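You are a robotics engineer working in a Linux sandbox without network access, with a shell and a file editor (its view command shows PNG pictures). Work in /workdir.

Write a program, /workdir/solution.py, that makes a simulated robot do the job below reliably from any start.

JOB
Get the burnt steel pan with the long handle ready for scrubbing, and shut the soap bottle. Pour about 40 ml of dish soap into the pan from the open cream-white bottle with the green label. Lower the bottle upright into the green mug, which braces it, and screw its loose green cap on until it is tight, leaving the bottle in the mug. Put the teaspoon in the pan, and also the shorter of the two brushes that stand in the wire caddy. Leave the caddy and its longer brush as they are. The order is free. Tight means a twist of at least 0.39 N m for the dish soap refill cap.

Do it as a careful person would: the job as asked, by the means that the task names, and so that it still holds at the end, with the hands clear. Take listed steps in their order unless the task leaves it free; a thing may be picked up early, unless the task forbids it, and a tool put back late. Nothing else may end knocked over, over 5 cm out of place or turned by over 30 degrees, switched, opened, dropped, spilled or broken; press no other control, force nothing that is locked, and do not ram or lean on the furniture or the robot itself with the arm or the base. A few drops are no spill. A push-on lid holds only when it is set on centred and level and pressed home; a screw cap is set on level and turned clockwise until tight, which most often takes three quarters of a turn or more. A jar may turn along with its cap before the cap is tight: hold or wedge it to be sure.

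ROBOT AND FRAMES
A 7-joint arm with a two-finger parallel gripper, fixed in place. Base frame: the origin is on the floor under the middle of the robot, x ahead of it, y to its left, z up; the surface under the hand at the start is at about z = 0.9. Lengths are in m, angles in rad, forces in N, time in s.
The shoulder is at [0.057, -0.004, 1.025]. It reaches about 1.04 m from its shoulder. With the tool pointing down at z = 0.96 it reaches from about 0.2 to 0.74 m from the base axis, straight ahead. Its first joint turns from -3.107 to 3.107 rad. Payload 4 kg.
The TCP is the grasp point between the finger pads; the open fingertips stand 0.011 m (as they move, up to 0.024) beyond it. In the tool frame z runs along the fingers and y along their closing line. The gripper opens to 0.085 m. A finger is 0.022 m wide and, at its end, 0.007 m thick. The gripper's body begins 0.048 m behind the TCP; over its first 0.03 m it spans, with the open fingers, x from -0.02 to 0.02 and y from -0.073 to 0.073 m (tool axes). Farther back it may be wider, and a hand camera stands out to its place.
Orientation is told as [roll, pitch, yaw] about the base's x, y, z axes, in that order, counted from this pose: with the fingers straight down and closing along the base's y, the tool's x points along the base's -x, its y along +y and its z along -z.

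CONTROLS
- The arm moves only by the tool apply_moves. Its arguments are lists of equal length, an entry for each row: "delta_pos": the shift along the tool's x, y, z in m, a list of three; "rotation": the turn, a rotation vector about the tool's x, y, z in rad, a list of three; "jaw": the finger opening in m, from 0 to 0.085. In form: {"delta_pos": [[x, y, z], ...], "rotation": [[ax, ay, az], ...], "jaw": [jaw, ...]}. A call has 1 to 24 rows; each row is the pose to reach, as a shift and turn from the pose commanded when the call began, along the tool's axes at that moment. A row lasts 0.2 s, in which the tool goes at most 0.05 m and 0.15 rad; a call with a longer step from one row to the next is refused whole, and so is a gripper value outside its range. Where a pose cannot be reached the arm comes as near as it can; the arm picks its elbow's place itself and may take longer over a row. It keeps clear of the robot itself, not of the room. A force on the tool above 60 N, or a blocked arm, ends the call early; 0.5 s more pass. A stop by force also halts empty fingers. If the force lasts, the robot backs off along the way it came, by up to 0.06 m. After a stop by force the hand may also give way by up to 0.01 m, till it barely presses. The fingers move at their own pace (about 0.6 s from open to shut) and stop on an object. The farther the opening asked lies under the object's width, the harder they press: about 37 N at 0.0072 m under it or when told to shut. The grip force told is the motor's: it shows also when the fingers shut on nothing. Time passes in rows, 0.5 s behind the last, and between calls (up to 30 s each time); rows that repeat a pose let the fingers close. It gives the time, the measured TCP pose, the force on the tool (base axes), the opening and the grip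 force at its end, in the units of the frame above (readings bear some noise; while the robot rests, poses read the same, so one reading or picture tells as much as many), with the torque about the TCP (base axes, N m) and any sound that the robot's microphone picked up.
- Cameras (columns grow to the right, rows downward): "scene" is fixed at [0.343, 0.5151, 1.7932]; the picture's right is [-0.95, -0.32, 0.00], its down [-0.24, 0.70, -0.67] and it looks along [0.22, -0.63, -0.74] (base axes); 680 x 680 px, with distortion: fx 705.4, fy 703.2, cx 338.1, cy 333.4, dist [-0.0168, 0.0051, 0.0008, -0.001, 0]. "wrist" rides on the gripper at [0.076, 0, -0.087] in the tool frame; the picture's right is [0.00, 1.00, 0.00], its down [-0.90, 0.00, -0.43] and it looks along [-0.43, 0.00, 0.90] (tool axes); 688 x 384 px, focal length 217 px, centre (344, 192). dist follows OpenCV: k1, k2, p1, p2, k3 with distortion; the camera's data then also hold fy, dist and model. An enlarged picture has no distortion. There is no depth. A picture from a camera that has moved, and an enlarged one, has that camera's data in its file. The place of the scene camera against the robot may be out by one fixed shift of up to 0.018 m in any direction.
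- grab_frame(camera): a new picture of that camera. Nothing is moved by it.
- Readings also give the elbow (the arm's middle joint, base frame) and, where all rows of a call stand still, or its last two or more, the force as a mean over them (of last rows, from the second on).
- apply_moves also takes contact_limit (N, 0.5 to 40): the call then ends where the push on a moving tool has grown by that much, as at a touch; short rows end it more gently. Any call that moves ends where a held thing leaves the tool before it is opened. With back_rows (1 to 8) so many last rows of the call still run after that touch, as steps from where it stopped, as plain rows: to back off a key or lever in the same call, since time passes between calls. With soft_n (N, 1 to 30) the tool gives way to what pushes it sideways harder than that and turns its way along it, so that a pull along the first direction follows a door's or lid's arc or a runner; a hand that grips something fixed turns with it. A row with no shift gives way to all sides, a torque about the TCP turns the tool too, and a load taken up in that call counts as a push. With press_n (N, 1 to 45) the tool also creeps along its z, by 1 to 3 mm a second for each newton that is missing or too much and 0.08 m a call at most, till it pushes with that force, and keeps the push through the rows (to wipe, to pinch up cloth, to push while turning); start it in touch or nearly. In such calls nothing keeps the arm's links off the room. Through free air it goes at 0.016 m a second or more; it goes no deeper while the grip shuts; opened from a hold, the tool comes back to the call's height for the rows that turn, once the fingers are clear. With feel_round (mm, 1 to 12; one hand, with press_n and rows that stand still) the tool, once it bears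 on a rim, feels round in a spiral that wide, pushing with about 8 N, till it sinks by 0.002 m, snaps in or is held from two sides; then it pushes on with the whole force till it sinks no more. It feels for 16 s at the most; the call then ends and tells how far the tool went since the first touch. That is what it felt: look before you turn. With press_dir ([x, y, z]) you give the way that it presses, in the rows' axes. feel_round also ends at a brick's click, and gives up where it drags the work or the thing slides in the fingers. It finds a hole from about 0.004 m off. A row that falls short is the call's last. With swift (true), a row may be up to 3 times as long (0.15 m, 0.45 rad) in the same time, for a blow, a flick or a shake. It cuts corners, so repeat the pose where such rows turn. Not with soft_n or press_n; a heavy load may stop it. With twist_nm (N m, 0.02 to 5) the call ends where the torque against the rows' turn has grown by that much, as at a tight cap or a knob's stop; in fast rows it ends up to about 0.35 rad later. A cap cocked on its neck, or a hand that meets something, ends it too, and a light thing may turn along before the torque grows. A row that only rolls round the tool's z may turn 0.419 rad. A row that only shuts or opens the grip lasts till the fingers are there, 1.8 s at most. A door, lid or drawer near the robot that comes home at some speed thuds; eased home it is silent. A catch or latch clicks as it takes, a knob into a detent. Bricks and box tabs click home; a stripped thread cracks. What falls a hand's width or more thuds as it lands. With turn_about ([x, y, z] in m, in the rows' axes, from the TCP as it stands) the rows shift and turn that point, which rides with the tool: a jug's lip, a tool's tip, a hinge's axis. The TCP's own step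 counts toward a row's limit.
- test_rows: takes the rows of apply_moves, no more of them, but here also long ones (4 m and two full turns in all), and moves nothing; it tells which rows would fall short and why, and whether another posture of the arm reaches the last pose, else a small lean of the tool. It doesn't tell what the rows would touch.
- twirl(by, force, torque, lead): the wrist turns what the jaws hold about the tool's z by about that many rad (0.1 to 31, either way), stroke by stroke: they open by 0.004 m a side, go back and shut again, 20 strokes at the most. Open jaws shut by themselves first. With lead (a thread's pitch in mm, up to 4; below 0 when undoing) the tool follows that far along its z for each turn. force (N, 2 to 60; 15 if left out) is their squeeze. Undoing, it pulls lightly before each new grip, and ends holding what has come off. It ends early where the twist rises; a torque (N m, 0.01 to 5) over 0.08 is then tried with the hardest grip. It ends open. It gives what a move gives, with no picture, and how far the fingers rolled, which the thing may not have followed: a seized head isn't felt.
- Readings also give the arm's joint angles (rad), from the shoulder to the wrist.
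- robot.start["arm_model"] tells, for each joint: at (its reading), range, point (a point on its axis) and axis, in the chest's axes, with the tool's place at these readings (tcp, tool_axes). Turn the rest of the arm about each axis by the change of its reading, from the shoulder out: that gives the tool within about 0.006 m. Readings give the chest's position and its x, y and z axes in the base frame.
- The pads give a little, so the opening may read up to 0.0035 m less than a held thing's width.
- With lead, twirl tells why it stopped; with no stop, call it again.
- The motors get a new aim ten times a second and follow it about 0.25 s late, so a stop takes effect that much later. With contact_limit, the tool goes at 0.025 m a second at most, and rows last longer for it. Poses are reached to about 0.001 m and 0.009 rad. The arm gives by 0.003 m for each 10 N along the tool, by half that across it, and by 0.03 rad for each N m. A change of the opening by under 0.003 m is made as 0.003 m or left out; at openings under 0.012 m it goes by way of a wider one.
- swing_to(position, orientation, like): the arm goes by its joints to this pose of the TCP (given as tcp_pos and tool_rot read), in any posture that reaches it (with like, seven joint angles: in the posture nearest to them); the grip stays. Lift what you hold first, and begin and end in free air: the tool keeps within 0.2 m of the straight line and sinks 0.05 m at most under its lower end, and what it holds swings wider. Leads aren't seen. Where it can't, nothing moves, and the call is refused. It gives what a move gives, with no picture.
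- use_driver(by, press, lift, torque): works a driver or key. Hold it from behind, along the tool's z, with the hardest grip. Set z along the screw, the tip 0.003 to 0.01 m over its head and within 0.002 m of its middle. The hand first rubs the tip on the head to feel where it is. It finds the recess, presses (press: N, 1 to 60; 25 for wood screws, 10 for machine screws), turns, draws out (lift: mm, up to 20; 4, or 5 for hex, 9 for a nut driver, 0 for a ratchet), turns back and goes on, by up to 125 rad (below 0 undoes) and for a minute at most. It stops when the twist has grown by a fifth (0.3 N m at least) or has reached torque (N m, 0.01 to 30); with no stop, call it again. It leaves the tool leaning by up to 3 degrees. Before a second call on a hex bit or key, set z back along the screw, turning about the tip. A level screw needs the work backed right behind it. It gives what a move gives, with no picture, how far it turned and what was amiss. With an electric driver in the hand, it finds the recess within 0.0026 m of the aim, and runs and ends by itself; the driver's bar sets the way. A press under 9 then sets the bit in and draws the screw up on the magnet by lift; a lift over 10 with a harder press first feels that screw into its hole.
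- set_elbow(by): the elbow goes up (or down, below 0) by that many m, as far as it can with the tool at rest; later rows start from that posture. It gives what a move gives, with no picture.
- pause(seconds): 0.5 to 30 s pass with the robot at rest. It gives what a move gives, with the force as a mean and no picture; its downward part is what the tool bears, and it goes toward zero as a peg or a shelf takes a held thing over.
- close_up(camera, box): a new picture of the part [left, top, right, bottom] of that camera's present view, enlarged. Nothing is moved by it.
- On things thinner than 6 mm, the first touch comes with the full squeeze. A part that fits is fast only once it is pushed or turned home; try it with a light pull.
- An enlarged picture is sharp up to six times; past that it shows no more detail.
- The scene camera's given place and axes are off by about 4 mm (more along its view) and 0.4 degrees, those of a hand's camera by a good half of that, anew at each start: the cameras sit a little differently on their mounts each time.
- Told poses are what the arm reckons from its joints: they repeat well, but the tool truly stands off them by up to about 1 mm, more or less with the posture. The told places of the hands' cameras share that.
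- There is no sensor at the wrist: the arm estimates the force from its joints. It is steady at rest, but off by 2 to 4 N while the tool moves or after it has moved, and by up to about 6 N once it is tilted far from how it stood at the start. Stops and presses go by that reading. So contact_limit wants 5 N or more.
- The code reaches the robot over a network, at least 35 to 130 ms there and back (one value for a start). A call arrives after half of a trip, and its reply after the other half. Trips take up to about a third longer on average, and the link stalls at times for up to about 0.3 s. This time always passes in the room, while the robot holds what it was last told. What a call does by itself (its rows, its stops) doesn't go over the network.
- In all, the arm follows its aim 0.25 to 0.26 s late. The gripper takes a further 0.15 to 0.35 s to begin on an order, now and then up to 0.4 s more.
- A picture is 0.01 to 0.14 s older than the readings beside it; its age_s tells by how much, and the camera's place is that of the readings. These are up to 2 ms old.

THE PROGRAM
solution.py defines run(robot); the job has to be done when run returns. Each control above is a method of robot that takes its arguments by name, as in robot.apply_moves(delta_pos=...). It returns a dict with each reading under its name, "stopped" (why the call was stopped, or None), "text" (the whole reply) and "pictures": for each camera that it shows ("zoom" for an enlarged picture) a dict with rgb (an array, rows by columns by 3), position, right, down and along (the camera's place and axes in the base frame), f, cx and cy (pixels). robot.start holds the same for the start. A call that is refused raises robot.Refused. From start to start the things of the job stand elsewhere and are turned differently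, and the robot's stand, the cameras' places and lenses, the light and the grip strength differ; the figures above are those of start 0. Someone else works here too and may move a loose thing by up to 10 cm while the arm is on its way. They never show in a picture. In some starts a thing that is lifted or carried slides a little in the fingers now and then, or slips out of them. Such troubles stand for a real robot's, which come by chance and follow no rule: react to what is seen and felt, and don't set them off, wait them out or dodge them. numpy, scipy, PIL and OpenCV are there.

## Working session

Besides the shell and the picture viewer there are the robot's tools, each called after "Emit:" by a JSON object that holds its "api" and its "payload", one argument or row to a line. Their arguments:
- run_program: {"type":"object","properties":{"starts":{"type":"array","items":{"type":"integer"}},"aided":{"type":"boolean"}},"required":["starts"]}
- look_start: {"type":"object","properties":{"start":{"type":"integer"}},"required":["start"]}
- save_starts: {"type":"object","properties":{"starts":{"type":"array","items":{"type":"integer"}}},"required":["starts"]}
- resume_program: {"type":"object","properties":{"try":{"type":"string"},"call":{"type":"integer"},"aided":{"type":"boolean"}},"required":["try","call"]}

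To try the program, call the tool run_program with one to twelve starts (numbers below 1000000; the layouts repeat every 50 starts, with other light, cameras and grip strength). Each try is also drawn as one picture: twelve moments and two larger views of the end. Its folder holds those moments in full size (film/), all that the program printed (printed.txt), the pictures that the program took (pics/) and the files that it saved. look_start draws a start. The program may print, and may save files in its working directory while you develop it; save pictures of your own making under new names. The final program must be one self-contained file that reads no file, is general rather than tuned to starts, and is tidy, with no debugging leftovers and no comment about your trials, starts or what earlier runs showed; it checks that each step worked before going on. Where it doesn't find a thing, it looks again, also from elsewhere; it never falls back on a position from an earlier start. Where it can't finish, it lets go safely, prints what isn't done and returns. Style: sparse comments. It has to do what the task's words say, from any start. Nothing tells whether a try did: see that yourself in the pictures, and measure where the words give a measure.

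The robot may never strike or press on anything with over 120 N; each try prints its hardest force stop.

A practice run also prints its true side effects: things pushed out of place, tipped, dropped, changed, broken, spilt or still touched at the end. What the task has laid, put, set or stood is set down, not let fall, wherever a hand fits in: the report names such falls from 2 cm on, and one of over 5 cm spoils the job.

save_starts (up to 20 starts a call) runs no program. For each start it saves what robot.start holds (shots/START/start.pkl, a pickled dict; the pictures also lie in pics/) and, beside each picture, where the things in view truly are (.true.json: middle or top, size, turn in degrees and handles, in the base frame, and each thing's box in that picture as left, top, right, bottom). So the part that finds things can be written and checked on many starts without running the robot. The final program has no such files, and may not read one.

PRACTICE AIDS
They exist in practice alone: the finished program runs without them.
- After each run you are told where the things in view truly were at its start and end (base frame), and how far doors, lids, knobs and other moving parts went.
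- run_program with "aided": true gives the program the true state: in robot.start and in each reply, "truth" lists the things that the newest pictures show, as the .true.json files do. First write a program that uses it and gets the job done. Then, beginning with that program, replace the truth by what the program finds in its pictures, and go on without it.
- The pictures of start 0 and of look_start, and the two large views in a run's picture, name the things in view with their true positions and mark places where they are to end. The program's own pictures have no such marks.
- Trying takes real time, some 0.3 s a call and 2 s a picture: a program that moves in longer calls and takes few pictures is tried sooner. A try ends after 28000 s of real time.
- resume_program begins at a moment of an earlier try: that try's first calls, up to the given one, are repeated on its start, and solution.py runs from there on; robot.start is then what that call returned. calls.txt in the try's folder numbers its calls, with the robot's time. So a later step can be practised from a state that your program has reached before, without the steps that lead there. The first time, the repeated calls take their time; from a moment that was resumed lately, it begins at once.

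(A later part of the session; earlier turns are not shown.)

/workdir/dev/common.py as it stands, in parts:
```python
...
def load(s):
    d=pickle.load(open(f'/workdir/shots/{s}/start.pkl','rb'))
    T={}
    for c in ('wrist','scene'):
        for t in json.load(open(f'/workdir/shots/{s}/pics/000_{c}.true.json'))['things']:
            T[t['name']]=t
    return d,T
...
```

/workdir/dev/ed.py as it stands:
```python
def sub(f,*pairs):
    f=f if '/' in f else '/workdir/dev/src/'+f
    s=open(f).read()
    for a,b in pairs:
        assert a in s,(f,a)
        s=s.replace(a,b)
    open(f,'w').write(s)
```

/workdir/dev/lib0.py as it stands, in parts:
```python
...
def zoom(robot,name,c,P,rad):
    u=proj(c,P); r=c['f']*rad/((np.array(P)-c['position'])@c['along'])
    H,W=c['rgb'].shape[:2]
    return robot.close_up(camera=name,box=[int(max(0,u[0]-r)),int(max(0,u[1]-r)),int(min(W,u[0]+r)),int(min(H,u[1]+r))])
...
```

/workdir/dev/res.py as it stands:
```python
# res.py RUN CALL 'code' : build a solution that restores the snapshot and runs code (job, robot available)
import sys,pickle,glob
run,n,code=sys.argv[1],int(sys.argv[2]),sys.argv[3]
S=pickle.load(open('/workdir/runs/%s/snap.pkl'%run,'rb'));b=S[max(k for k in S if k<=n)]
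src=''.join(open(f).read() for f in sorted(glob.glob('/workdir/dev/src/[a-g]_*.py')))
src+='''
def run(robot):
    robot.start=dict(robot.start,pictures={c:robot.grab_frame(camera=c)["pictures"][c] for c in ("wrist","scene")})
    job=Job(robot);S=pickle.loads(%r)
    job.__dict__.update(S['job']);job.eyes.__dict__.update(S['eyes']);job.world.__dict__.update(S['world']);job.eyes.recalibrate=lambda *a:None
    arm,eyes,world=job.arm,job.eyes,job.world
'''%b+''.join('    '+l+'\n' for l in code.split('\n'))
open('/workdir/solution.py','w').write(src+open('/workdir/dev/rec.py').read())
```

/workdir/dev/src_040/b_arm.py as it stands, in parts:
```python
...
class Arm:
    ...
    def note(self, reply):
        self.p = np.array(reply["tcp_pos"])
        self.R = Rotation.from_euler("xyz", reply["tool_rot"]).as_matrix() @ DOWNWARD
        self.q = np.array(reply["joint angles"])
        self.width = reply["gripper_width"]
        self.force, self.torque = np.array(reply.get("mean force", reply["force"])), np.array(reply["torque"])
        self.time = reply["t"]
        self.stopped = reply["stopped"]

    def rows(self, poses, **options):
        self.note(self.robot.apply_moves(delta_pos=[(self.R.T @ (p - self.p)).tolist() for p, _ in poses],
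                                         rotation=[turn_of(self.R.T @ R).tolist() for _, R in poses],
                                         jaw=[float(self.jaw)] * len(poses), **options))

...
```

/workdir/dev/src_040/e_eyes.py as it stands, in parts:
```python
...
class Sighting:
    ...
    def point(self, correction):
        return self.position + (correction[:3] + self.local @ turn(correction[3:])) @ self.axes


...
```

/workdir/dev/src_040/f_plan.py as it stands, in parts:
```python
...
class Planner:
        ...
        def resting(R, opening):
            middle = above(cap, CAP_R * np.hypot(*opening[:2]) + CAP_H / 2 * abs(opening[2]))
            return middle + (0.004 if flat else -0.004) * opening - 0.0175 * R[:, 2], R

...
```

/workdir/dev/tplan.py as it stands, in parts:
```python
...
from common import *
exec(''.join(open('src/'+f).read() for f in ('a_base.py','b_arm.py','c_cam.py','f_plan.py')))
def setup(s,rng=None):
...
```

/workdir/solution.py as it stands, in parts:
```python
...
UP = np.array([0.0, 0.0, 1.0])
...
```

```bash
cd /workdir/dev; grep -n "\.time" rec.py res.py fake*.py | head; awk 'length>128{print FILENAME":"FNR": "$0}' src/*.py | grep -v "log(\|say("
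```

```text
fake.py:46:        t=time.time();t0=S['t']
fake.py:47:        try: st();o.append('%d/%.0f'%(S['t']-t0,time.time()-t))
src/d_a_score.py:175:             votes[k] += np.sum(np.bincount((rows[fits] * np.cos(angle) + columns[fits] * np.sin(angle) + 500.3).astype(int) // 2) ** 2.0)
src/d_fit.py:132:         inner, rim = (view.sample(places[:, None] + circle(0, radius, None, axis, count=32)[0], 1.5) for radius in (0.0135, 0.0167))
src/d_fit.py:177:         return [(line + BRUSH_R * out, out, lambda *colour: colour[0]) for out in np.multiply.outer([-1, 1], flanks(view, line, axis))]
src/e_eyes.py:39:             view.hide(placed(arm.load + [0, 0, 0, 0.006], arm.p, arm.R), [block @ arm.R.T + arm.p for block in hand_blocks(arm.width)])
src/e_eyes.py:65:             view.hide(np.vstack([beads(foot + 0.03 * UP, foot + SHOULDER_H * UP, BOTTLE_R + 0.002, 6), [*(foot + 0.18 * UP), 0.024]]))
src/f_plan.py:121:                     options.append((1.57 - abs(first - last), [(p - 0.04 * R[:, 2] + 0.03 * UP, R), (p, R)], resting(after, turned)))
src/f_plan.py:128:                    - 0.1 * abs(apart(spot, self.arm.model.shoulder) - 0.45) - 0.2 * min(apart(spot, a) for a in self.world.spots))
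src/f_plan.py:150:         """Across the middle of a rod that lies on the counter, by preference with the camera toward the end that is to be up."""
src/f_plan.py:170:                     over, R = (tool_axes(azimuth, slope + steeper + more) @ turn_between(along, np.eye(3)[0]) for more in (lean, 0))
src/g_job.py:266:                 arm.rows([(centre + T @ (arm.p - centre), T @ arm.R) for T in turns], press_n=15, press_dir=(-arm.R.T @ UP).tolist())
src/g_job.py:390:         self.arm.load = np.vstack([beads(middle - 0.07 * way, middle + 0.02 * way, BRUSH_R, 8), [*(middle + 0.054 * way), 0.02]])
```

```bash
cd /workdir/dev; cat > /tmp/e.py <<'EOF'
from ed import *
sub('b_arm.py',('        self.time = reply["t"]\n',''))
sub('d_a_score.py',("""            votes[k] += np.sum(np.bincount((rows[fits] * np.cos(angle) + columns[fits] * np.sin(angle) + 500.3).astype(int) // 2) ** 2.0)
""","""            lines = (rows[fits] * np.cos(angle) + columns[fits] * np.sin(angle) + 500.3).astype(int) // 2
            votes[k] += np.sum(np.bincount(lines) ** 2.0)
"""))
sub('d_fit.py',("""count=32)[0], 1.5) for radius in (0.0135, 0.0167))
""","""count=32)[0], 1.5)
                      for radius in (0.0135, 0.0167))
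"""),("""lambda *colour: colour[0]) for out in np.multiply""","""lambda *colour: colour[0])
                for out in np.multiply"""))
sub('e_eyes.py',("""arm.p, arm.R), [block @ arm.R.T""","""arm.p, arm.R),
                      [block @ arm.R.T"""),
("""BOTTLE_R + 0.002, 6), [*(foot""","""BOTTLE_R + 0.002, 6),
                                 [*(foot"""))
sub('f_plan.py',("""                    options.append((1.57 - abs(first - last), [(p - 0.04 * R[:, 2] + 0.03 * UP, R), (p, R)], resting(after, turned)))
""","""                    ready = p - 0.04 * R[:, 2] + 0.03 * UP
                    options.append((1.57 - abs(first - last), [(ready, R), (p, R)], resting(after, turned)))
"""),
("""- 0.45) - 0.2 * min(apart""","""- 0.45)
                   - 0.2 * min(apart"""),
("Across the middle of a rod that lies on the counter, by preference with the camera toward the end that is to be up.","Across the middle of a lying rod, by preference with the camera toward the end that is to be up."),
("""np.eye(3)[0]) for more in (lean, 0))""","""np.eye(3)[0])
                               for more in (lean, 0))"""))
sub('g_job.py',("""for T in turns], press_n=15,""","""for T in turns],
                         press_n=15,"""),
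("""BRUSH_R, 8), [*(middle""","""BRUSH_R, 8),
                                   [*(middle"""))
EOF
PYTHONPATH=. python3 /tmp/e.py; python3 fin.py; cd ..; python3 -c "import solution; print('ok')"; grep -n "open(\|truth\|pickle" solution.py
```

```text
1984 lines; longest [(125, 1226), (126, 383), (126, 1132), (126, 1251), (126, 1551), (127, 687), (127, 871), (128, 1245)]
unused local green {'lightness'}
unused local mug_green {'lightness'}
unused local tan {'lightness'}
unused local light {'over_red', 'over_blue'}
unused fn run
ok
```

Emit:
{"api": "run_program", "payload": {
  "starts": [500,501,502,503,504,505,506,507,508,509]
}}

```text
start 500: the program ran to its end; ended at 373 s after 212 calls; force stops 0; side effects: none; picture: runs/041_start500/film.png
truly, at the start (base frame, m): dish soap refill bottle middle [0.472, -0.226, 0.995], turned 100.0 degrees; burnt milk pan middle [0.763, -0.175, 0.949], turned 90.0 degrees; used mug middle [0.291, -0.138, 0.947], turned -135.0 degrees; used teaspoon middle [0.587, -0.284, 0.907], turned -101.0 degrees; coconut fibre pot brush middle [0.763, 0.135, 1.004], turned 130.0 degrees; dish soap refill cap middle [0.48, -0.15, 0.909], turned -90.0 degrees
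truly, at the end (base frame, m): dish soap refill bottle middle [0.307, -0.124, 1.002], turned 86.0 degrees; burnt milk pan middle [0.763, -0.175, 0.949], turned 90.0 degrees; used mug middle [0.292, -0.134, 0.947], turned -144.0 degrees; used teaspoon middle [0.763, -0.274, 0.944], turned 160.0 degrees; coconut fibre pot brush middle [0.774, -0.247, 0.957], turned 109.0 degrees; soap pump middle [0.791, 0.027, 1.051], slid to -0.0 (shut 0.0, open 0.011); pump collar middle [0.798, 0.027, 0.985], turned -91.0 degrees; soap dispenser middle [0.798, 0.027, 0.98], turned -91.0 degrees; wire hanging clip middle [0.746, 0.067, 0.935], turned -90.0 degrees; clip jaw middle [0.722, 0.066, 0.924], turned to -0.0 degrees (shut -20.0, open 24.0); greasy dinner plate middle [0.575, -0.52, 0.912], turned -90.0 degrees; wire sink caddy middle [0.805, 0.084, 0.958], turned -90.0 degrees; wooden dish brush middle [0.809, 0.141, 1.03], turned 146.0 degrees; striped knitted scrubber middle [0.729, 0.07, 0.86], its own corners [[0.726, 0.113, 0.813], [0.727, 0.038, 0.805], [0.735, 0.027, 0.906], [0.727, 0.101, 0.914]], 14% lying open; dish soap refill cap middle [0.307, -0.124, 1.092], turned -44.0 degrees; used teacup middle [0.8, -0.615, 0.931], turned -60.0 degrees
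truly, parts that move: soap pump slides from 0 (shut) to 11 (open) mm: -0 at the start, -0 to -0 on the way, -0 at the end; tap spout turns from 0 (shut) to 55 (open) degrees: 0 at the start, 0 to 0 on the way, 0 at the end; clip jaw turns from -20 (shut) to 24 (open) degrees: -0 at the start, -0 to -0 on the way, -0 at the end; cutlery unit drawer slides from 0 (shut) to 565 (open) mm: 0 at the start, 0 to 0 on the way, 0 at the end; tap lever turns from 0 (shut) to 18 (open) degrees: 0 at the start, 0 to 0 on the way, 0 at the end; tap heat hub turns from 0 (shut) to 70 (open) degrees: -0 at the start, -0 to -0 on the way, -0 at the end
Soap poured: 40 ml. Twist on the cap: 0.52 N m.

start 501: the program ran to its end; ended at 404 s after 226 calls; force stops 0; side effects: none; picture: runs/041_start501/film.png
truly, at the start (base frame, m): dish soap refill bottle middle [0.551, -0.194, 0.995], turned 156.0 degrees; burnt milk pan middle [0.763, -0.125, 0.949], turned 90.0 degrees; used mug middle [0.237, -0.161, 0.947], turned 8.0 degrees; used teaspoon middle [0.465, -0.278, 0.907], turned -2.0 degrees; coconut fibre pot brush middle [0.762, 0.185, 1.004], turned 130.0 degrees; dish soap refill cap middle [0.48, -0.1, 0.909], turned -90.0 degrees
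truly, at the end (base frame, m): dish soap refill bottle middle [0.219, -0.165, 1.002], turned 85.0 degrees; burnt milk pan middle [0.763, -0.125, 0.949], turned 90.0 degrees; used mug middle [0.237, -0.164, 0.947], turned 3.0 degrees; used teaspoon middle [0.767, -0.225, 0.945], turned 164.0 degrees; coconut fibre pot brush middle [0.773, -0.196, 0.957], turned 115.0 degrees; soap pump middle [0.791, 0.077, 1.051], slid to -0.0 (shut 0.0, open 0.011); pump collar middle [0.798, 0.076, 0.985], turned -91.0 degrees; soap dispenser middle [0.798, 0.076, 0.98], turned -91.0 degrees; wire hanging clip middle [0.747, 0.117, 0.935], turned -90.0 degrees; clip jaw middle [0.723, 0.116, 0.924], turned to -0.0 degrees (shut -20.0, open 24.0); greasy dinner plate middle [0.575, -0.47, 0.912], turned -90.0 degrees; wire sink caddy middle [0.805, 0.134, 0.958], turned -90.0 degrees; wooden dish brush middle [0.81, 0.19, 1.03], turned 146.0 degrees; striped knitted scrubber middle [0.729, 0.12, 0.86], its own corners [[0.726, 0.163, 0.813], [0.727, 0.088, 0.805], [0.735, 0.077, 0.906], [0.728, 0.151, 0.915]], 14% lying open; used teacup middle [0.8, -0.565, 0.931], turned -60.0 degrees
truly, parts that move: tap spout turns from 0 (shut) to 55 (open) degrees: 0 at the start, 0 to 0 on the way, 0 at the end; soap pump slides from 0 (shut) to 11 (open) mm: -0 at the start, -0 to -0 on the way, -0 at the end; clip jaw turns from -20 (shut) to 24 (open) degrees: -0 at the start, -0 to -0 on the way, -0 at the end; cutlery unit drawer slides from 0 (shut) to 565 (open) mm: 0 at the start, 0 to 0 on the way, 0 at the end; tap lever turns from 0 (shut) to 18 (open) degrees: 0 at the start, 0 to 0 on the way, 0 at the end; tap heat hub turns from 0 (shut) to 70 (open) degrees: -0 at the start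, -0 to -0 on the way, -0 at the end
Soap poured: 40 ml. Twist on the cap: 0.41 N m.

start 502: the program ran to its end; ended at 432 s after 254 calls; force stops 0; side effects: none; picture: runs/041_start502/film.png
truly, at the start (base frame, m): dish soap refill bottle middle [0.584, -0.068, 0.995], turned 106.0 degrees; burnt milk pan middle [0.763, -0.125, 0.949], turned 90.0 degrees; used mug middle [0.225, -0.411, 0.947], turned 64.0 degrees; used teaspoon middle [0.512, -0.262, 0.907], turned -146.0 degrees; coconut fibre pot brush middle [0.762, 0.185, 1.004], turned 130.0 degrees; dish soap refill cap middle [0.48, -0.1, 0.909], turned -90.0 degrees
truly, at the end (base frame, m): dish soap refill bottle middle [0.217, -0.427, 1.002], turned 51.0 degrees; burnt milk pan middle [0.763, -0.125, 0.949], turned 90.0 degrees; used mug middle [0.226, -0.412, 0.947], turned 61.0 degrees; used teaspoon middle [0.769, -0.223, 0.945], turned 166.0 degrees; coconut fibre pot brush middle [0.774, -0.195, 0.957], turned 118.0 degrees; soap pump middle [0.791, 0.078, 1.051], slid to -0.0 (shut 0.0, open 0.011); pump collar middle [0.798, 0.078, 0.985], turned -91.0 degrees; soap dispenser middle [0.798, 0.078, 0.98], turned -91.0 degrees; wire hanging clip middle [0.746, 0.118, 0.935], turned -90.0 degrees; clip jaw middle [0.722, 0.118, 0.924], turned to -0.0 degrees (shut -20.0, open 24.0); wire sink caddy middle [0.805, 0.136, 0.958], turned -90.0 degrees; greasy dinner plate middle [0.575, -0.47, 0.912], turned -90.0 degrees; wooden dish brush middle [0.81, 0.192, 1.03], turned 145.0 degrees; striped knitted scrubber middle [0.729, 0.121, 0.86], its own corners [[0.726, 0.164, 0.813], [0.728, 0.088, 0.805], [0.735, 0.078, 0.906], [0.727, 0.152, 0.914]],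 13% lying open; used teacup middle [0.8, -0.565, 0.931], turned -60.0 degrees
truly, parts that move: soap pump slides from 0 (shut) to 11 (open) mm: -0 at the start, -0 to -0 on the way, -0 at the end; tap spout turns from 0 (shut) to 55 (open) degrees: 0 at the start, 0 to 0 on the way, 0 at the end; cutlery unit drawer slides from 0 (shut) to 565 (open) mm: 0 at the start, 0 to 0 on the way, 0 at the end; clip jaw turns from -20 (shut) to 24 (open) degrees: -0 at the start, -0 to -0 on the way, -0 at the end; tap lever turns from 0 (shut) to 18 (open) degrees: 0 at the start, 0 to 0 on the way, 0 at the end; tap heat hub turns from 0 (shut) to 70 (open) degrees: -0 at the start, -0 to -0 on the way, -0 at the end
A step was broken off: the dose is not measured out.
Soap poured: 41 ml. Twist on the cap: 0.49 N m.

start 503: the program ran to its end; ended at 465 s after 277 calls; force stops 0; side effects: none; picture: runs/041_start503/film.png
truly, at the start (base frame, m): dish soap refill bottle middle [0.63, -0.063, 0.995], turned -49.0 degrees; burnt milk pan middle [0.842, -0.135, 0.949], turned -80.0 degrees; used mug middle [0.263, -0.233, 0.947], turned 74.0 degrees; used teaspoon middle [0.479, -0.106, 0.907], turned -175.0 degrees; coconut fibre pot brush middle [0.763, 0.235, 1.004], turned 130.0 degrees; used cereal bowl middle [0.32, -0.64, 0.934], turned -90.0 degrees
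truly, at the end (base frame, m): dish soap refill bottle middle [0.257, -0.251, 1.002], turned -120.0 degrees; burnt milk pan middle [0.842, -0.135, 0.949], turned -80.0 degrees; used mug middle [0.263, -0.234, 0.947], turned 70.0 degrees; used teaspoon middle [0.856, -0.077, 0.961], turned -165.0 degrees; coconut fibre pot brush middle [0.839, -0.048, 0.958], turned 160.0 degrees; soap pump middle [0.791, 0.127, 1.051], slid to -0.0 (shut 0.0, open 0.011); pump collar middle [0.798, 0.126, 0.985], turned -91.0 degrees; soap dispenser middle [0.798, 0.126, 0.98], turned -91.0 degrees; wooden dish brush middle [0.81, 0.24, 1.03], turned 145.0 degrees; wire hanging clip middle [0.747, 0.167, 0.935], turned -90.0 degrees; wire sink caddy middle [0.805, 0.184, 0.958], turned -90.0 degrees; clip jaw middle [0.723, 0.166, 0.924], turned to -0.0 degrees (shut -20.0, open 24.0); wooden chopping board middle [0.881, 0.31, 1.093], turned -90.0 degrees; striped knitted scrubber middle [0.729, 0.17, 0.86], its own corners [[0.726, 0.213, 0.813], [0.727, 0.137, 0.805], [0.735, 0.126, 0.906], [0.728, 0.201, 0.915]], 14% lying open; tap lever middle [0.782, 0.33, 1.033], turned to 0.0 degrees (shut 0.0, open 18.0); tap heat hub middle [0.77, 0.355, 0.997], turned to -0.0 degrees (shut 0.0, open 70.0)
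truly, parts that move: tap spout turns from 0 (shut) to 55 (open) degrees: 0 at the start, 0 to 0 on the way, 0 at the end; soap pump slides from 0 (shut) to 11 (open) mm: -0 at the start, -0 to -0 on the way, -0 at the end; clip jaw turns from -20 (shut) to 24 (open) degrees: -0 at the start, -0 to -0 on the way, -0 at the end; tap lever turns from 0 (shut) to 18 (open) degrees: 0 at the start, 0 to 0 on the way, 0 at the end; tap heat hub turns from 0 (shut) to 70 (open) degrees: -0 at the start, -0 to -0 on the way, -0 at the end
A step was broken off: the arm was stopped on its way.
A step was broken off: the spoon did not come up with the hand.
Soap poured: 38 ml. Twist on the cap: 0.45 N m.

start 504: the program ran to its end; ended at 372 s after 227 calls; force stops 0; side effects: none; picture: runs/041_start504/film.png
truly, at the start (base frame, m): dish soap refill bottle middle [0.599, -0.099, 0.995], turned 135.0 degrees; burnt milk pan middle [0.813, -0.154, 0.949], turned 70.0 degrees; used mug middle [0.294, -0.175, 0.947], turned 62.0 degrees; used teaspoon middle [0.508, -0.217, 0.907], turned 96.0 degrees; coconut fibre pot brush middle [0.763, 0.185, 1.004], turned 130.0 degrees; dish soap refill cap middle [0.48, -0.1, 0.909], turned -90.0 degrees; greasy dinner plate middle [0.575, -0.47, 0.912], turned -90.0 degrees
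truly, at the end (base frame, m): dish soap refill bottle middle [0.287, -0.192, 1.002], turned 82.0 degrees; burnt milk pan middle [0.813, -0.154, 0.949], turned 70.0 degrees; used mug middle [0.297, -0.177, 0.947], turned 59.0 degrees; used teaspoon middle [0.789, -0.248, 0.944], turned 166.0 degrees; coconut fibre pot brush middle [0.798, -0.217, 0.957], turned 134.0 degrees; soap pump middle [0.791, 0.078, 1.051], slid to -0.0 (shut 0.0, open 0.011); pump collar middle [0.798, 0.078, 0.985], turned -91.0 degrees; soap dispenser middle [0.798, 0.078, 0.98], turned -91.0 degrees; greasy dinner plate middle [0.575, -0.47, 0.912], turned -90.0 degrees; wire hanging clip middle [0.747, 0.118, 0.935], turned -90.0 degrees; clip jaw middle [0.723, 0.117, 0.924], turned to -0.0 degrees (shut -20.0, open 24.0); used teacup middle [0.8, -0.565, 0.931], turned -60.0 degrees; wire sink caddy middle [0.805, 0.135, 0.958], turned -90.0 degrees; wooden dish brush middle [0.81, 0.192, 1.03], turned 145.0 degrees
truly, parts that move: tap spout turns from 0 (shut) to 55 (open) degrees: 0 at the start, 0 to 0 on the way, 0 at the end; soap pump slides from 0 (shut) to 11 (open) mm: -0 at the start, -0 to -0 on the way, -0 at the end; cutlery unit drawer slides from 0 (shut) to 565 (open) mm: 0 at the start, 0 to 0 on the way, 0 at the end; clip jaw turns from -20 (shut) to 24 (open) degrees: -0 at the start, -0 to -0 on the way, -0 at the end; tap lever turns from 0 (shut) to 18 (open) degrees: 0 at the start, 0 to 0 on the way, 0 at the end; tap heat hub turns from 0 (shut) to 70 (open) degrees: -0 at the start, -0 to -0 on the way, -0 at the end
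Soap poured: 37 ml. Twist on the cap: 0.42 N m.

start 505: the program ran to its end; ended at 503 s after 294 calls; force stops 0; side effects: none; picture: runs/041_start505/film.png
truly, at the start (base frame, m): dish soap refill bottle middle [0.582, -0.147, 0.995], turned -85.0 degrees; burnt milk pan middle [0.763, -0.075, 0.949], turned 90.0 degrees; used mug middle [0.318, -0.076, 0.947], turned -62.0 degrees; used teaspoon middle [0.484, -0.169, 0.907], turned -64.0 degrees; coconut fibre pot brush middle [0.763, 0.235, 1.004], turned 130.0 degrees; dish soap refill cap middle [0.48, -0.05, 0.909], turned -90.0 degrees
truly, at the end (base frame, m): dish soap refill bottle middle [0.308, -0.061, 1.002], turned -103.0 degrees; burnt milk pan middle [0.763, -0.075, 0.949], turned 90.0 degrees; used mug middle [0.316, -0.077, 0.947], turned -65.0 degrees; used teaspoon middle [0.765, -0.173, 0.94], turned 167.0 degrees; coconut fibre pot brush middle [0.773, -0.144, 0.957], turned 123.0 degrees; soap pump middle [0.791, 0.128, 1.051], slid to -0.0 (shut 0.0, open 0.011); pump collar middle [0.798, 0.128, 0.985], turned -91.0 degrees; soap dispenser middle [0.798, 0.128, 0.98], turned -91.0 degrees; wire hanging clip middle [0.747, 0.168, 0.935], turned -90.0 degrees; clip jaw middle [0.723, 0.167, 0.924], turned to -0.0 degrees (shut -20.0, open 24.0); greasy dinner plate middle [0.575, -0.42, 0.912], turned -90.0 degrees; wire sink caddy middle [0.805, 0.185, 0.958], turned -90.0 degrees; wooden dish brush middle [0.81, 0.241, 1.03], turned 145.0 degrees; striped knitted scrubber middle [0.729, 0.171, 0.86], its own corners [[0.726, 0.214, 0.813], [0.728, 0.138, 0.805], [0.735, 0.128, 0.906], [0.727, 0.202, 0.914]], 13% lying open; dish soap refill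 cap middle [0.308, -0.061, 1.092], turned -50.0 degrees; used teacup middle [0.8, -0.515, 0.931], turned -60.0 degrees
truly, parts that move: tap spout turns from 0 (shut) to 55 (open) degrees: 0 at the start, 0 to 0 on the way, 0 at the end; soap pump slides from 0 (shut) to 11 (open) mm: -0 at the start, -0 to -0 on the way, -0 at the end; cutlery unit drawer slides from 0 (shut) to 565 (open) mm: 0 at the start, 0 to 0 on the way, 0 at the end; clip jaw turns from -20 (shut) to 24 (open) degrees: -0 at the start, -0 to -0 on the way, -0 at the end; tap lever turns from 0 (shut) to 18 (open) degrees: 0 at the start, 0 to 0 on the way, 0 at the end; tap heat hub turns from 0 (shut) to 70 (open) degrees: -0 at the start, -0 to -0 on the way, -0 at the end
A step was broken off: the dose is not measured out.
A step was broken off: the arm was stopped on its way.
A step was broken off: the arm was stopped on its way.
Soap poured: 40 ml. Twist on the cap: 0.56 N m.

start 506: the program ran to its end; ended at 400 s after 240 calls; force stops 0; side effects: none; picture: runs/041_start506/film.png
truly, at the start (base frame, m): dish soap refill bottle middle [0.644, -0.299, 0.995], turned -90.0 degrees; burnt milk pan middle [0.763, -0.175, 0.949], turned 90.0 degrees; used mug middle [0.227, -0.181, 0.947], turned -24.0 degrees; used teaspoon middle [0.502, -0.27, 0.907], turned -124.0 degrees; coconut fibre pot brush middle [0.763, 0.135, 1.004], turned 130.0 degrees; dish soap refill cap middle [0.48, -0.15, 0.909], turned -90.0 degrees
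truly, at the end (base frame, m): burnt milk pan middle [0.763, -0.175, 0.949], turned 90.0 degrees; used mug middle [0.228, -0.184, 0.947], turned -28.0 degrees; used teaspoon middle [0.767, -0.276, 0.946], turned 161.0 degrees; coconut fibre pot brush middle [0.773, -0.248, 0.957], turned 109.0 degrees; soap pump middle [0.791, 0.027, 1.051], slid to -0.0 (shut 0.0, open 0.011); pump collar middle [0.798, 0.026, 0.985], turned -91.0 degrees; soap dispenser middle [0.798, 0.026, 0.98], turned -91.0 degrees; wire hanging clip middle [0.747, 0.067, 0.935], turned -90.0 degrees; clip jaw middle [0.723, 0.066, 0.924], turned to -0.0 degrees (shut -20.0, open 24.0); greasy dinner plate middle [0.575, -0.52, 0.912], turned -90.0 degrees; wire sink caddy middle [0.805, 0.084, 0.958], turned -90.0 degrees; wooden dish brush middle [0.811, 0.14, 1.03], turned 146.0 degrees; striped knitted scrubber middle [0.729, 0.07, 0.86], its own corners [[0.726, 0.113, 0.813], [0.727, 0.037, 0.805], [0.735, 0.027, 0.906], [0.728, 0.101, 0.915]], 14% lying open; used teacup middle [0.8, -0.615, 0.931], turned -60.0 degrees
truly, parts that move: tap spout turns from 0 (shut) to 55 (open) degrees: 0 at the start, 0 to 0 on the way, 0 at the end; soap pump slides from 0 (shut) to 11 (open) mm: -0 at the start, -0 to -0 on the way, -0 at the end; clip jaw turns from -20 (shut) to 24 (open) degrees: -0 at the start, -0 to -0 on the way, -0 at the end; cutlery unit drawer slides from 0 (shut) to 565 (open) mm: 0 at the start, 0 to 0 on the way, 0 at the end; tap lever turns from 0 (shut) to 18 (open) degrees: 0 at the start, 0 to 0 on the way, 0 at the end; tap heat hub turns from 0 (shut) to 70 (open) degrees: -0 at the start, -0 to -0 on the way, -0 at the end
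Soap poured: 40 ml. Twist on the cap: 0.47 N m.

start 507: the program ran to its end; ended at 409 s after 221 calls; force stops 0; side effects: none; picture: runs/041_start507/film.png
truly, at the start (base frame, m): dish soap refill bottle middle [0.601, -0.166, 0.995], turned -40.0 degrees; burnt milk pan middle [0.763, -0.125, 0.949], turned 90.0 degrees; used mug middle [0.257, -0.116, 0.947], turned -96.0 degrees; used teaspoon middle [0.542, -0.286, 0.907], turned -175.0 degrees; coconut fibre pot brush middle [0.763, 0.185, 1.004], turned 130.0 degrees; dish soap refill cap middle [0.48, -0.1, 0.909], turned -90.0 degrees
truly, at the end (base frame, m): dish soap refill bottle middle [0.26, -0.094, 1.002], turned -89.0 degrees; burnt milk pan middle [0.763, -0.125, 0.949], turned 90.0 degrees; used mug middle [0.255, -0.111, 0.947], turned -107.0 degrees; used teaspoon middle [0.769, -0.224, 0.946], turned 165.0 degrees; coconut fibre pot brush middle [0.774, -0.195, 0.957], turned 118.0 degrees; soap pump middle [0.791, 0.076, 1.051], slid to -0.0 (shut 0.0, open 0.011); pump collar middle [0.798, 0.076, 0.985], turned -91.0 degrees; soap dispenser middle [0.798, 0.076, 0.98], turned -91.0 degrees; wire hanging clip middle [0.747, 0.117, 0.935], turned -90.0 degrees; clip jaw middle [0.723, 0.116, 0.924], turned to -0.0 degrees (shut -20.0, open 24.0); greasy dinner plate middle [0.575, -0.47, 0.912], turned -90.0 degrees; wire sink caddy middle [0.805, 0.134, 0.958], turned -90.0 degrees; wooden dish brush middle [0.81, 0.19, 1.03], turned 146.0 degrees; striped knitted scrubber middle [0.728, 0.12, 0.86], its own corners [[0.726, 0.163, 0.813], [0.727, 0.087, 0.805], [0.735, 0.076, 0.906], [0.728, 0.151, 0.915]], 15% lying open; used teacup middle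 [0.8, -0.565, 0.931], turned -60.0 degrees
truly, parts that move: tap spout turns from 0 (shut) to 55 (open) degrees: 0 at the start, 0 to 0 on the way, 0 at the end; soap pump slides from 0 (shut) to 11 (open) mm: -0 at the start, -0 to -0 on the way, -0 at the end; clip jaw turns from -20 (shut) to 24 (open) degrees: -0 at the start, -0 to -0 on the way, -0 at the end; cutlery unit drawer slides from 0 (shut) to 565 (open) mm: 0 at the start, 0 to 0 on the way, 0 at the end; tap lever turns from 0 (shut) to 18 (open) degrees: 0 at the start, 0 to 0 on the way, 0 at the end; tap heat hub turns from 0 (shut) to 70 (open) degrees: -0 at the start, -0 to -0 on the way, -0 at the end
A step was broken off: the spoon was not where the hand went for it.
Soap poured: 37 ml. Twist on the cap: 0.40 N m.

start 508: the program ran to its end; ended at 365 s after 210 calls; force stops 0; side effects: none; picture: runs/041_start508/film.png
truly, at the start (base frame, m): dish soap refill bottle middle [0.626, -0.218, 0.995], turned 120.0 degrees; burnt milk pan middle [0.763, -0.175, 0.949], turned 90.0 degrees; used mug middle [0.232, -0.303, 0.947], turned 144.0 degrees; used teaspoon middle [0.482, -0.285, 0.907], turned -173.0 degrees; coconut fibre pot brush middle [0.763, 0.135, 1.004], turned 130.0 degrees; tap spout middle [0.673, 0.318, 1.193], turned to 0.0 degrees (shut 0.0, open 55.0); dish soap refill cap middle [0.48, -0.15, 0.909], turned -90.0 degrees
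truly, at the end (base frame, m): dish soap refill bottle middle [0.245, -0.313, 1.002], turned 76.0 degrees; burnt milk pan middle [0.763, -0.175, 0.949], turned 90.0 degrees; used mug middle [0.231, -0.303, 0.947], turned 141.0 degrees; used teaspoon middle [0.767, -0.274, 0.945], turned 161.0 degrees; coconut fibre pot brush middle [0.774, -0.246, 0.957], turned 112.0 degrees; soap pump middle [0.791, 0.028, 1.051], slid to -0.0 (shut 0.0, open 0.011); pump collar middle [0.798, 0.027, 0.985], turned -91.0 degrees; soap dispenser middle [0.798, 0.027, 0.98], turned -91.0 degrees; wire hanging clip middle [0.747, 0.068, 0.935], turned -90.0 degrees; clip jaw middle [0.723, 0.067, 0.924], turned to -0.0 degrees (shut -20.0, open 24.0); wire sink caddy middle [0.805, 0.085, 0.958], turned -90.0 degrees; greasy dinner plate middle [0.575, -0.52, 0.912], turned -90.0 degrees; wooden dish brush middle [0.81, 0.141, 1.03], turned 145.0 degrees; striped knitted scrubber middle [0.729, 0.07, 0.86], its own corners [[0.726, 0.113, 0.813], [0.727, 0.038, 0.805], [0.735, 0.027, 0.906], [0.727, 0.102, 0.915]], 14% lying open; used teacup middle [0.8, -0.615, 0.931], turned -60.0 degrees
truly, parts that move: tap spout turns from 0 (shut) to 55 (open) degrees: 0 at the start, 0 to 0 on the way, 0 at the end; soap pump slides from 0 (shut) to 11 (open) mm: -0 at the start, -0 to -0 on the way, -0 at the end; cutlery unit drawer slides from 0 (shut) to 565 (open) mm: 0 at the start, 0 to 0 on the way, 0 at the end; clip jaw turns from -20 (shut) to 24 (open) degrees: -0 at the start, -0 to -0 on the way, -0 at the end; tap lever turns from 0 (shut) to 18 (open) degrees: 0 at the start, 0 to 0 on the way, 0 at the end; tap heat hub turns from 0 (shut) to 70 (open) degrees: -0 at the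 start, -0 to -0 on the way, -0 at the end
Soap poured: 37 ml. Twist on the cap: 0.43 N m.

start 509: the program ran to its end; ended at 472 s after 271 calls; force stops 0; side effects: none; picture: runs/041_start509/film.png
truly, at the start (base frame, m): dish soap refill bottle middle [0.614, -0.227, 0.995], turned 169.0 degrees; burnt milk pan middle [0.807, -0.149, 0.949], turned 60.0 degrees; used mug middle [0.33, -0.092, 0.947], turned 20.0 degrees; used teaspoon middle [0.467, -0.234, 0.907], turned -107.0 degrees; coconut fibre pot brush middle [0.763, 0.185, 1.004], turned 130.0 degrees; dish soap refill cap middle [0.48, -0.1, 0.909], turned -90.0 degrees
truly, at the end (base frame, m): dish soap refill bottle middle [0.313, -0.098, 1.002], turned 146.0 degrees; burnt milk pan middle [0.807, -0.149, 0.949], turned 60.0 degrees; used mug middle [0.331, -0.093, 0.947], turned 16.0 degrees; used teaspoon middle [0.77, -0.237, 0.943], turned 164.0 degrees; coconut fibre pot brush middle [0.78, -0.21, 0.957], turned 122.0 degrees; soap pump middle [0.791, 0.078, 1.051], slid to -0.0 (shut 0.0, open 0.011); pump collar middle [0.798, 0.078, 0.985], turned -91.0 degrees; soap dispenser middle [0.798, 0.078, 0.98], turned -91.0 degrees; wire hanging clip middle [0.747, 0.118, 0.935], turned -90.0 degrees; clip jaw middle [0.723, 0.117, 0.924], turned to -0.0 degrees (shut -20.0, open 24.0); greasy dinner plate middle [0.575, -0.47, 0.912], turned -90.0 degrees; wire sink caddy middle [0.805, 0.136, 0.958], turned -90.0 degrees; wooden dish brush middle [0.811, 0.192, 1.03], turned 145.0 degrees; dish soap refill cap middle [0.313, -0.098, 1.092], turned -51.0 degrees; striped knitted scrubber middle [0.728, 0.121, 0.86], its own corners [[0.725, 0.164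, 0.813], [0.728, 0.088, 0.805], [0.735, 0.078, 0.906], [0.727, 0.152, 0.915]], 13% lying open; used teacup middle [0.8, -0.565, 0.931], turned -60.0 degrees
truly, parts that move: tap spout turns from 0 (shut) to 55 (open) degrees: 0 at the start, 0 to 0 on the way, 0 at the end; soap pump slides from 0 (shut) to 11 (open) mm: -0 at the start, -0 to -0 on the way, -0 at the end; clip jaw turns from -20 (shut) to 24 (open) degrees: -0 at the start, -0 to -0 on the way, -0 at the end; tap lever turns from 0 (shut) to 18 (open) degrees: 0 at the start, 0 to 0 on the way, 0 at the end; tap heat hub turns from 0 (shut) to 70 (open) degrees: -0 at the start, -0 to -0 on the way, -0 at the end
A step was broken off: the dose is not measured out.
Soap poured: 40 ml. Twist on the cap: 0.42 N m.
```

```bash
cd /workdir; cp solution.py dev/final_041.py; ls runs/041_start503 runs/041_start503/film; python3 -c "
from PIL import Image
im=Image.open('runs/041_start503/film.png');print(im.size)"
```

```text
runs/041_start503:
calls.txt
film
film.png
pics
printed.txt
solution.py

runs/041_start503/film:
00_0s.png
01_54s.png
02_76s.png
03_104s.png
04_148s.png
05_175s.png
06_234s.png
07_291s.png
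08_375s.png
09_411s.png
10_449s.png
11_465s.png
(1280, 1000)
```

View /workdir/runs/041_start503/film.png

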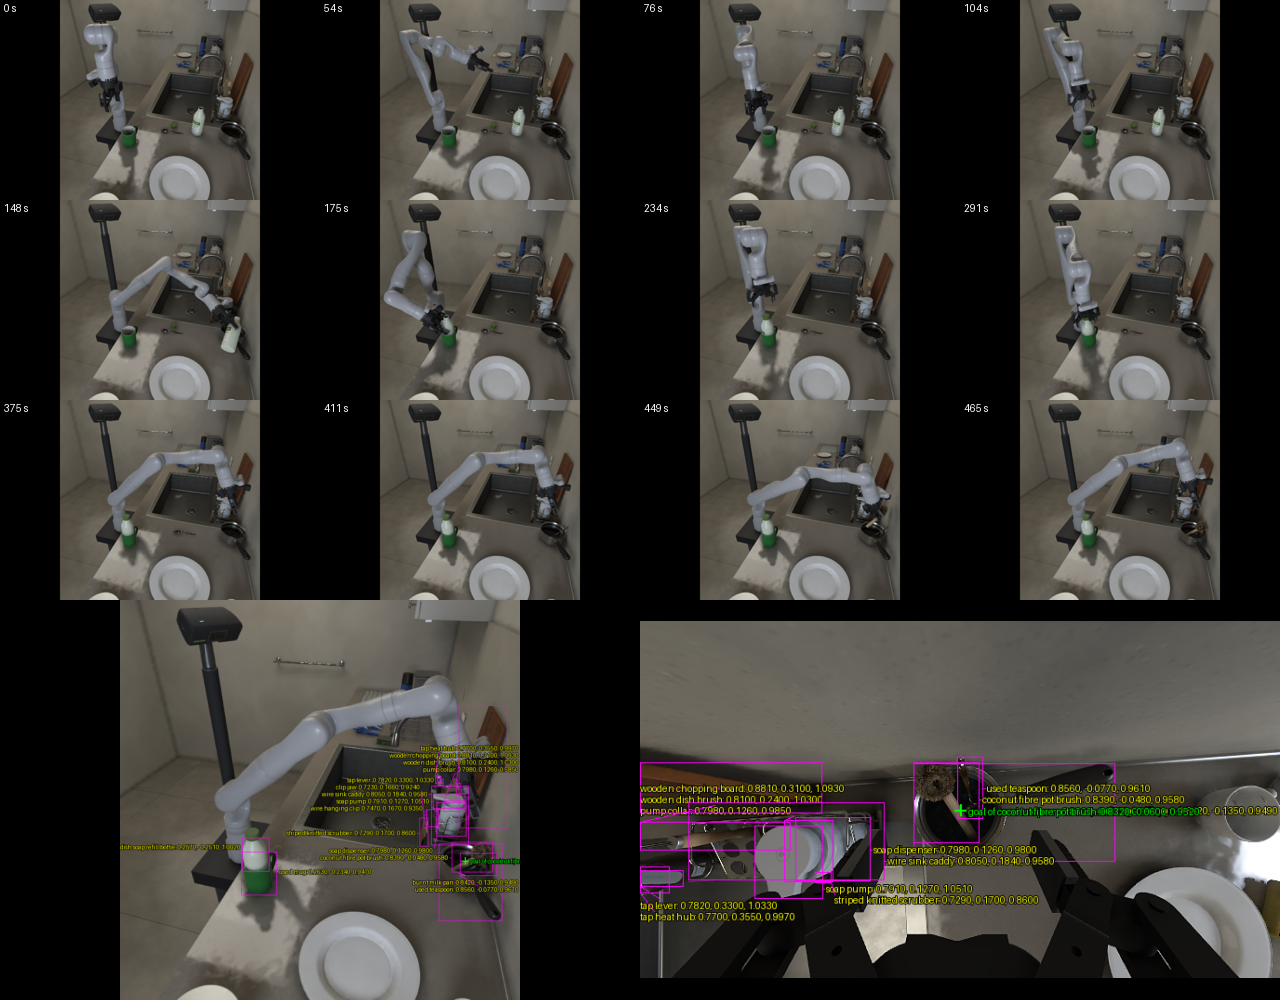

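```bash
cd /workdir; ls runs/041_start503/pics | tail -8; tail -12 runs/041_start503/calls.txt | cut -c1-200; cat > dev/ends.py <<'EOF'
import sys,glob
from PIL import Image,ImageDraw
runs=sorted(glob.glob('/workdir/runs/%s_*'%sys.argv[1]))
W=310;n=len(runs);cols=5 if n<=10 else 6;rows=(n+cols-1)//cols
out=Image.new('RGB',(W*cols,W*rows*2))
for i,r in enumerate(runs):
    z=sorted(glob.glob(r+'/pics/*zoom*.png'))[-1]
    f=sorted(glob.glob(r+'/film/*.png'))[-1]
    x,y=(i%cols)*W,(i//cols)*W*2
    out.paste(Image.open(z).convert('RGB').resize((W,W)).point(lambda v:255*(v/255)**0.7),(x,y))
    im=Image.open(f).convert('RGB');w,h=im.size
    out.paste(im.crop((int(w*.12),int(h*.12),w,h)).resize((W,W)),(x,y+W))
    ImageDraw.Draw(out).text((x+4,y+4),r[-8:],fill='yellow')
out.save('/workdir/view/a.png')
EOF
python3 dev/ends.py 041
```

```text
301_scene.json
301_scene.png
306_zoom.json
306_zoom.png
307_scene.json
307_scene.png
308_zoom.json
308_zoom.png
248 452.4 s apply_moves
249 455.2 s apply_moves
250 455.3 s grab_frame
251 456.9 s apply_moves
252 458.5 s apply_moves
253 460.3 s apply_moves
254 462.2 s apply_moves
255 462.3 s close_up
256 462.5 s grab_frame
257 462.7 s close_up
258 464.4 s pause
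259 465.4 s apply_moves
```

View /workdir/view/a.png

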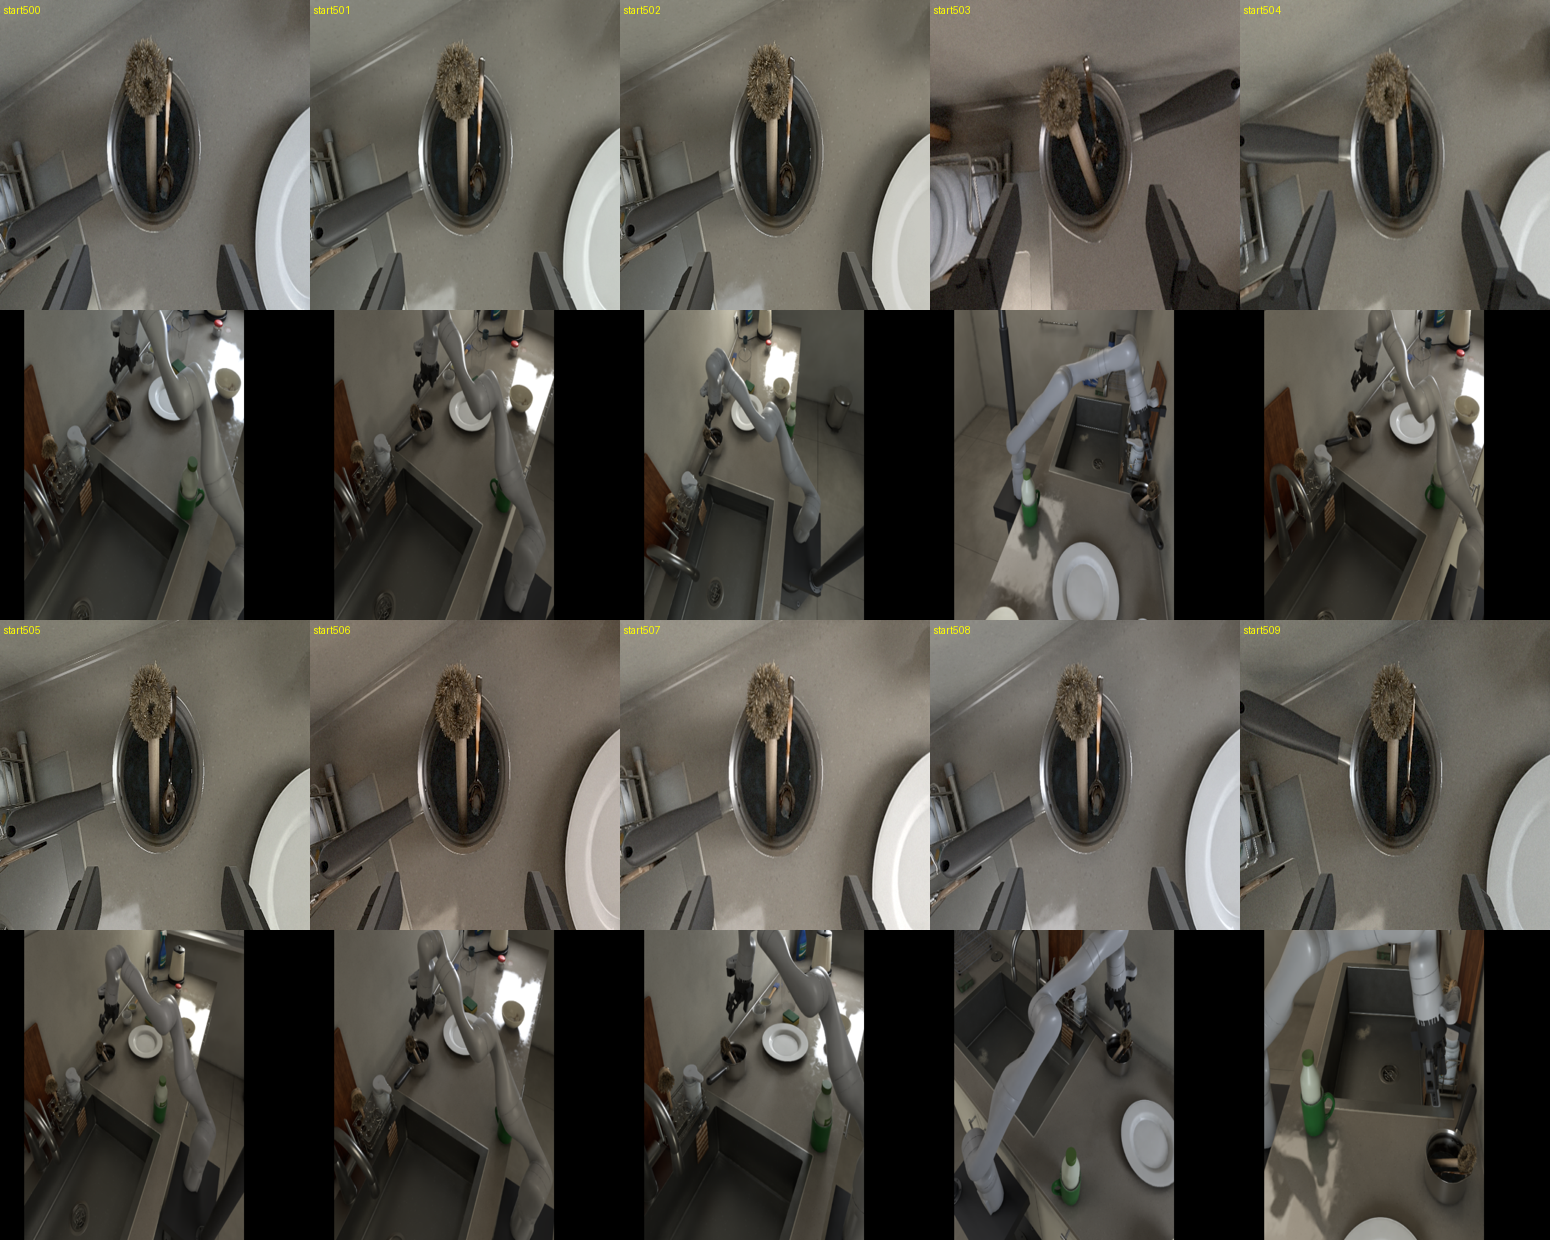

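```bash
cd /workdir; grep -h "TROUBLE" runs/040_*/log.txt | sort | uniq -c | cut -c1-170; cat runs/041_start503/pics/308_zoom.json | head -c 500; echo; cat > dev/caps.py <<'EOF'
import sys,glob,json,re
import numpy as np
sys.path.insert(0,'/workdir')
from PIL import Image,ImageDraw
runs=sorted(glob.glob('/workdir/runs/%s_*'%sys.argv[1]))
W=200;cols=6;out=Image.new('RGB',(W*cols,W*2))
for i,r in enumerate(runs):
    best=None
    for j in sorted(glob.glob(r+'/pics/*zoom.json')):
        d=json.load(open(j));p=np.array(d['position']);a=np.array(d['along'])
        if abs(p[2]-(0.907+0.196+0.07+0.087))<0.004 and abs(a[2]+0.902)<0.006: best=j
    x,y=(i%cols)*W,(i//cols)*W
    out.paste(Image.open(best[:-4]+'png').convert('RGB').resize((W,W)).point(lambda v:255*(v/255)**0.8),(x,y))
    ImageDraw.Draw(out).text((x+4,y+4),r[-8:]+' '+best[-13:-10],fill='yellow')
out.save('/workdir/view/a.png')
EOF
python3 dev/caps.py 041
```

```text
      2   TROUBLE cap the cap did not come up with the hand stopped in row 4: the held thing left the tool; the commande
      3   TROUBLE soap the dose is not measured out 
      1   TROUBLE spoon the spoon did not come up with the hand stopped in row 4: the held thing left the tool; the commande
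{"position": [0.8296, -0.0595, 1.2382], "right": [-0.0758, -0.9971, -0.0065], "down": [-0.9952, 0.076, -0.0612], "along": [0.0615, 0.0018, -0.9981], "f": 397.2, "cx": 344.0, "cy": 168.2, "age_s": 0.02}
```

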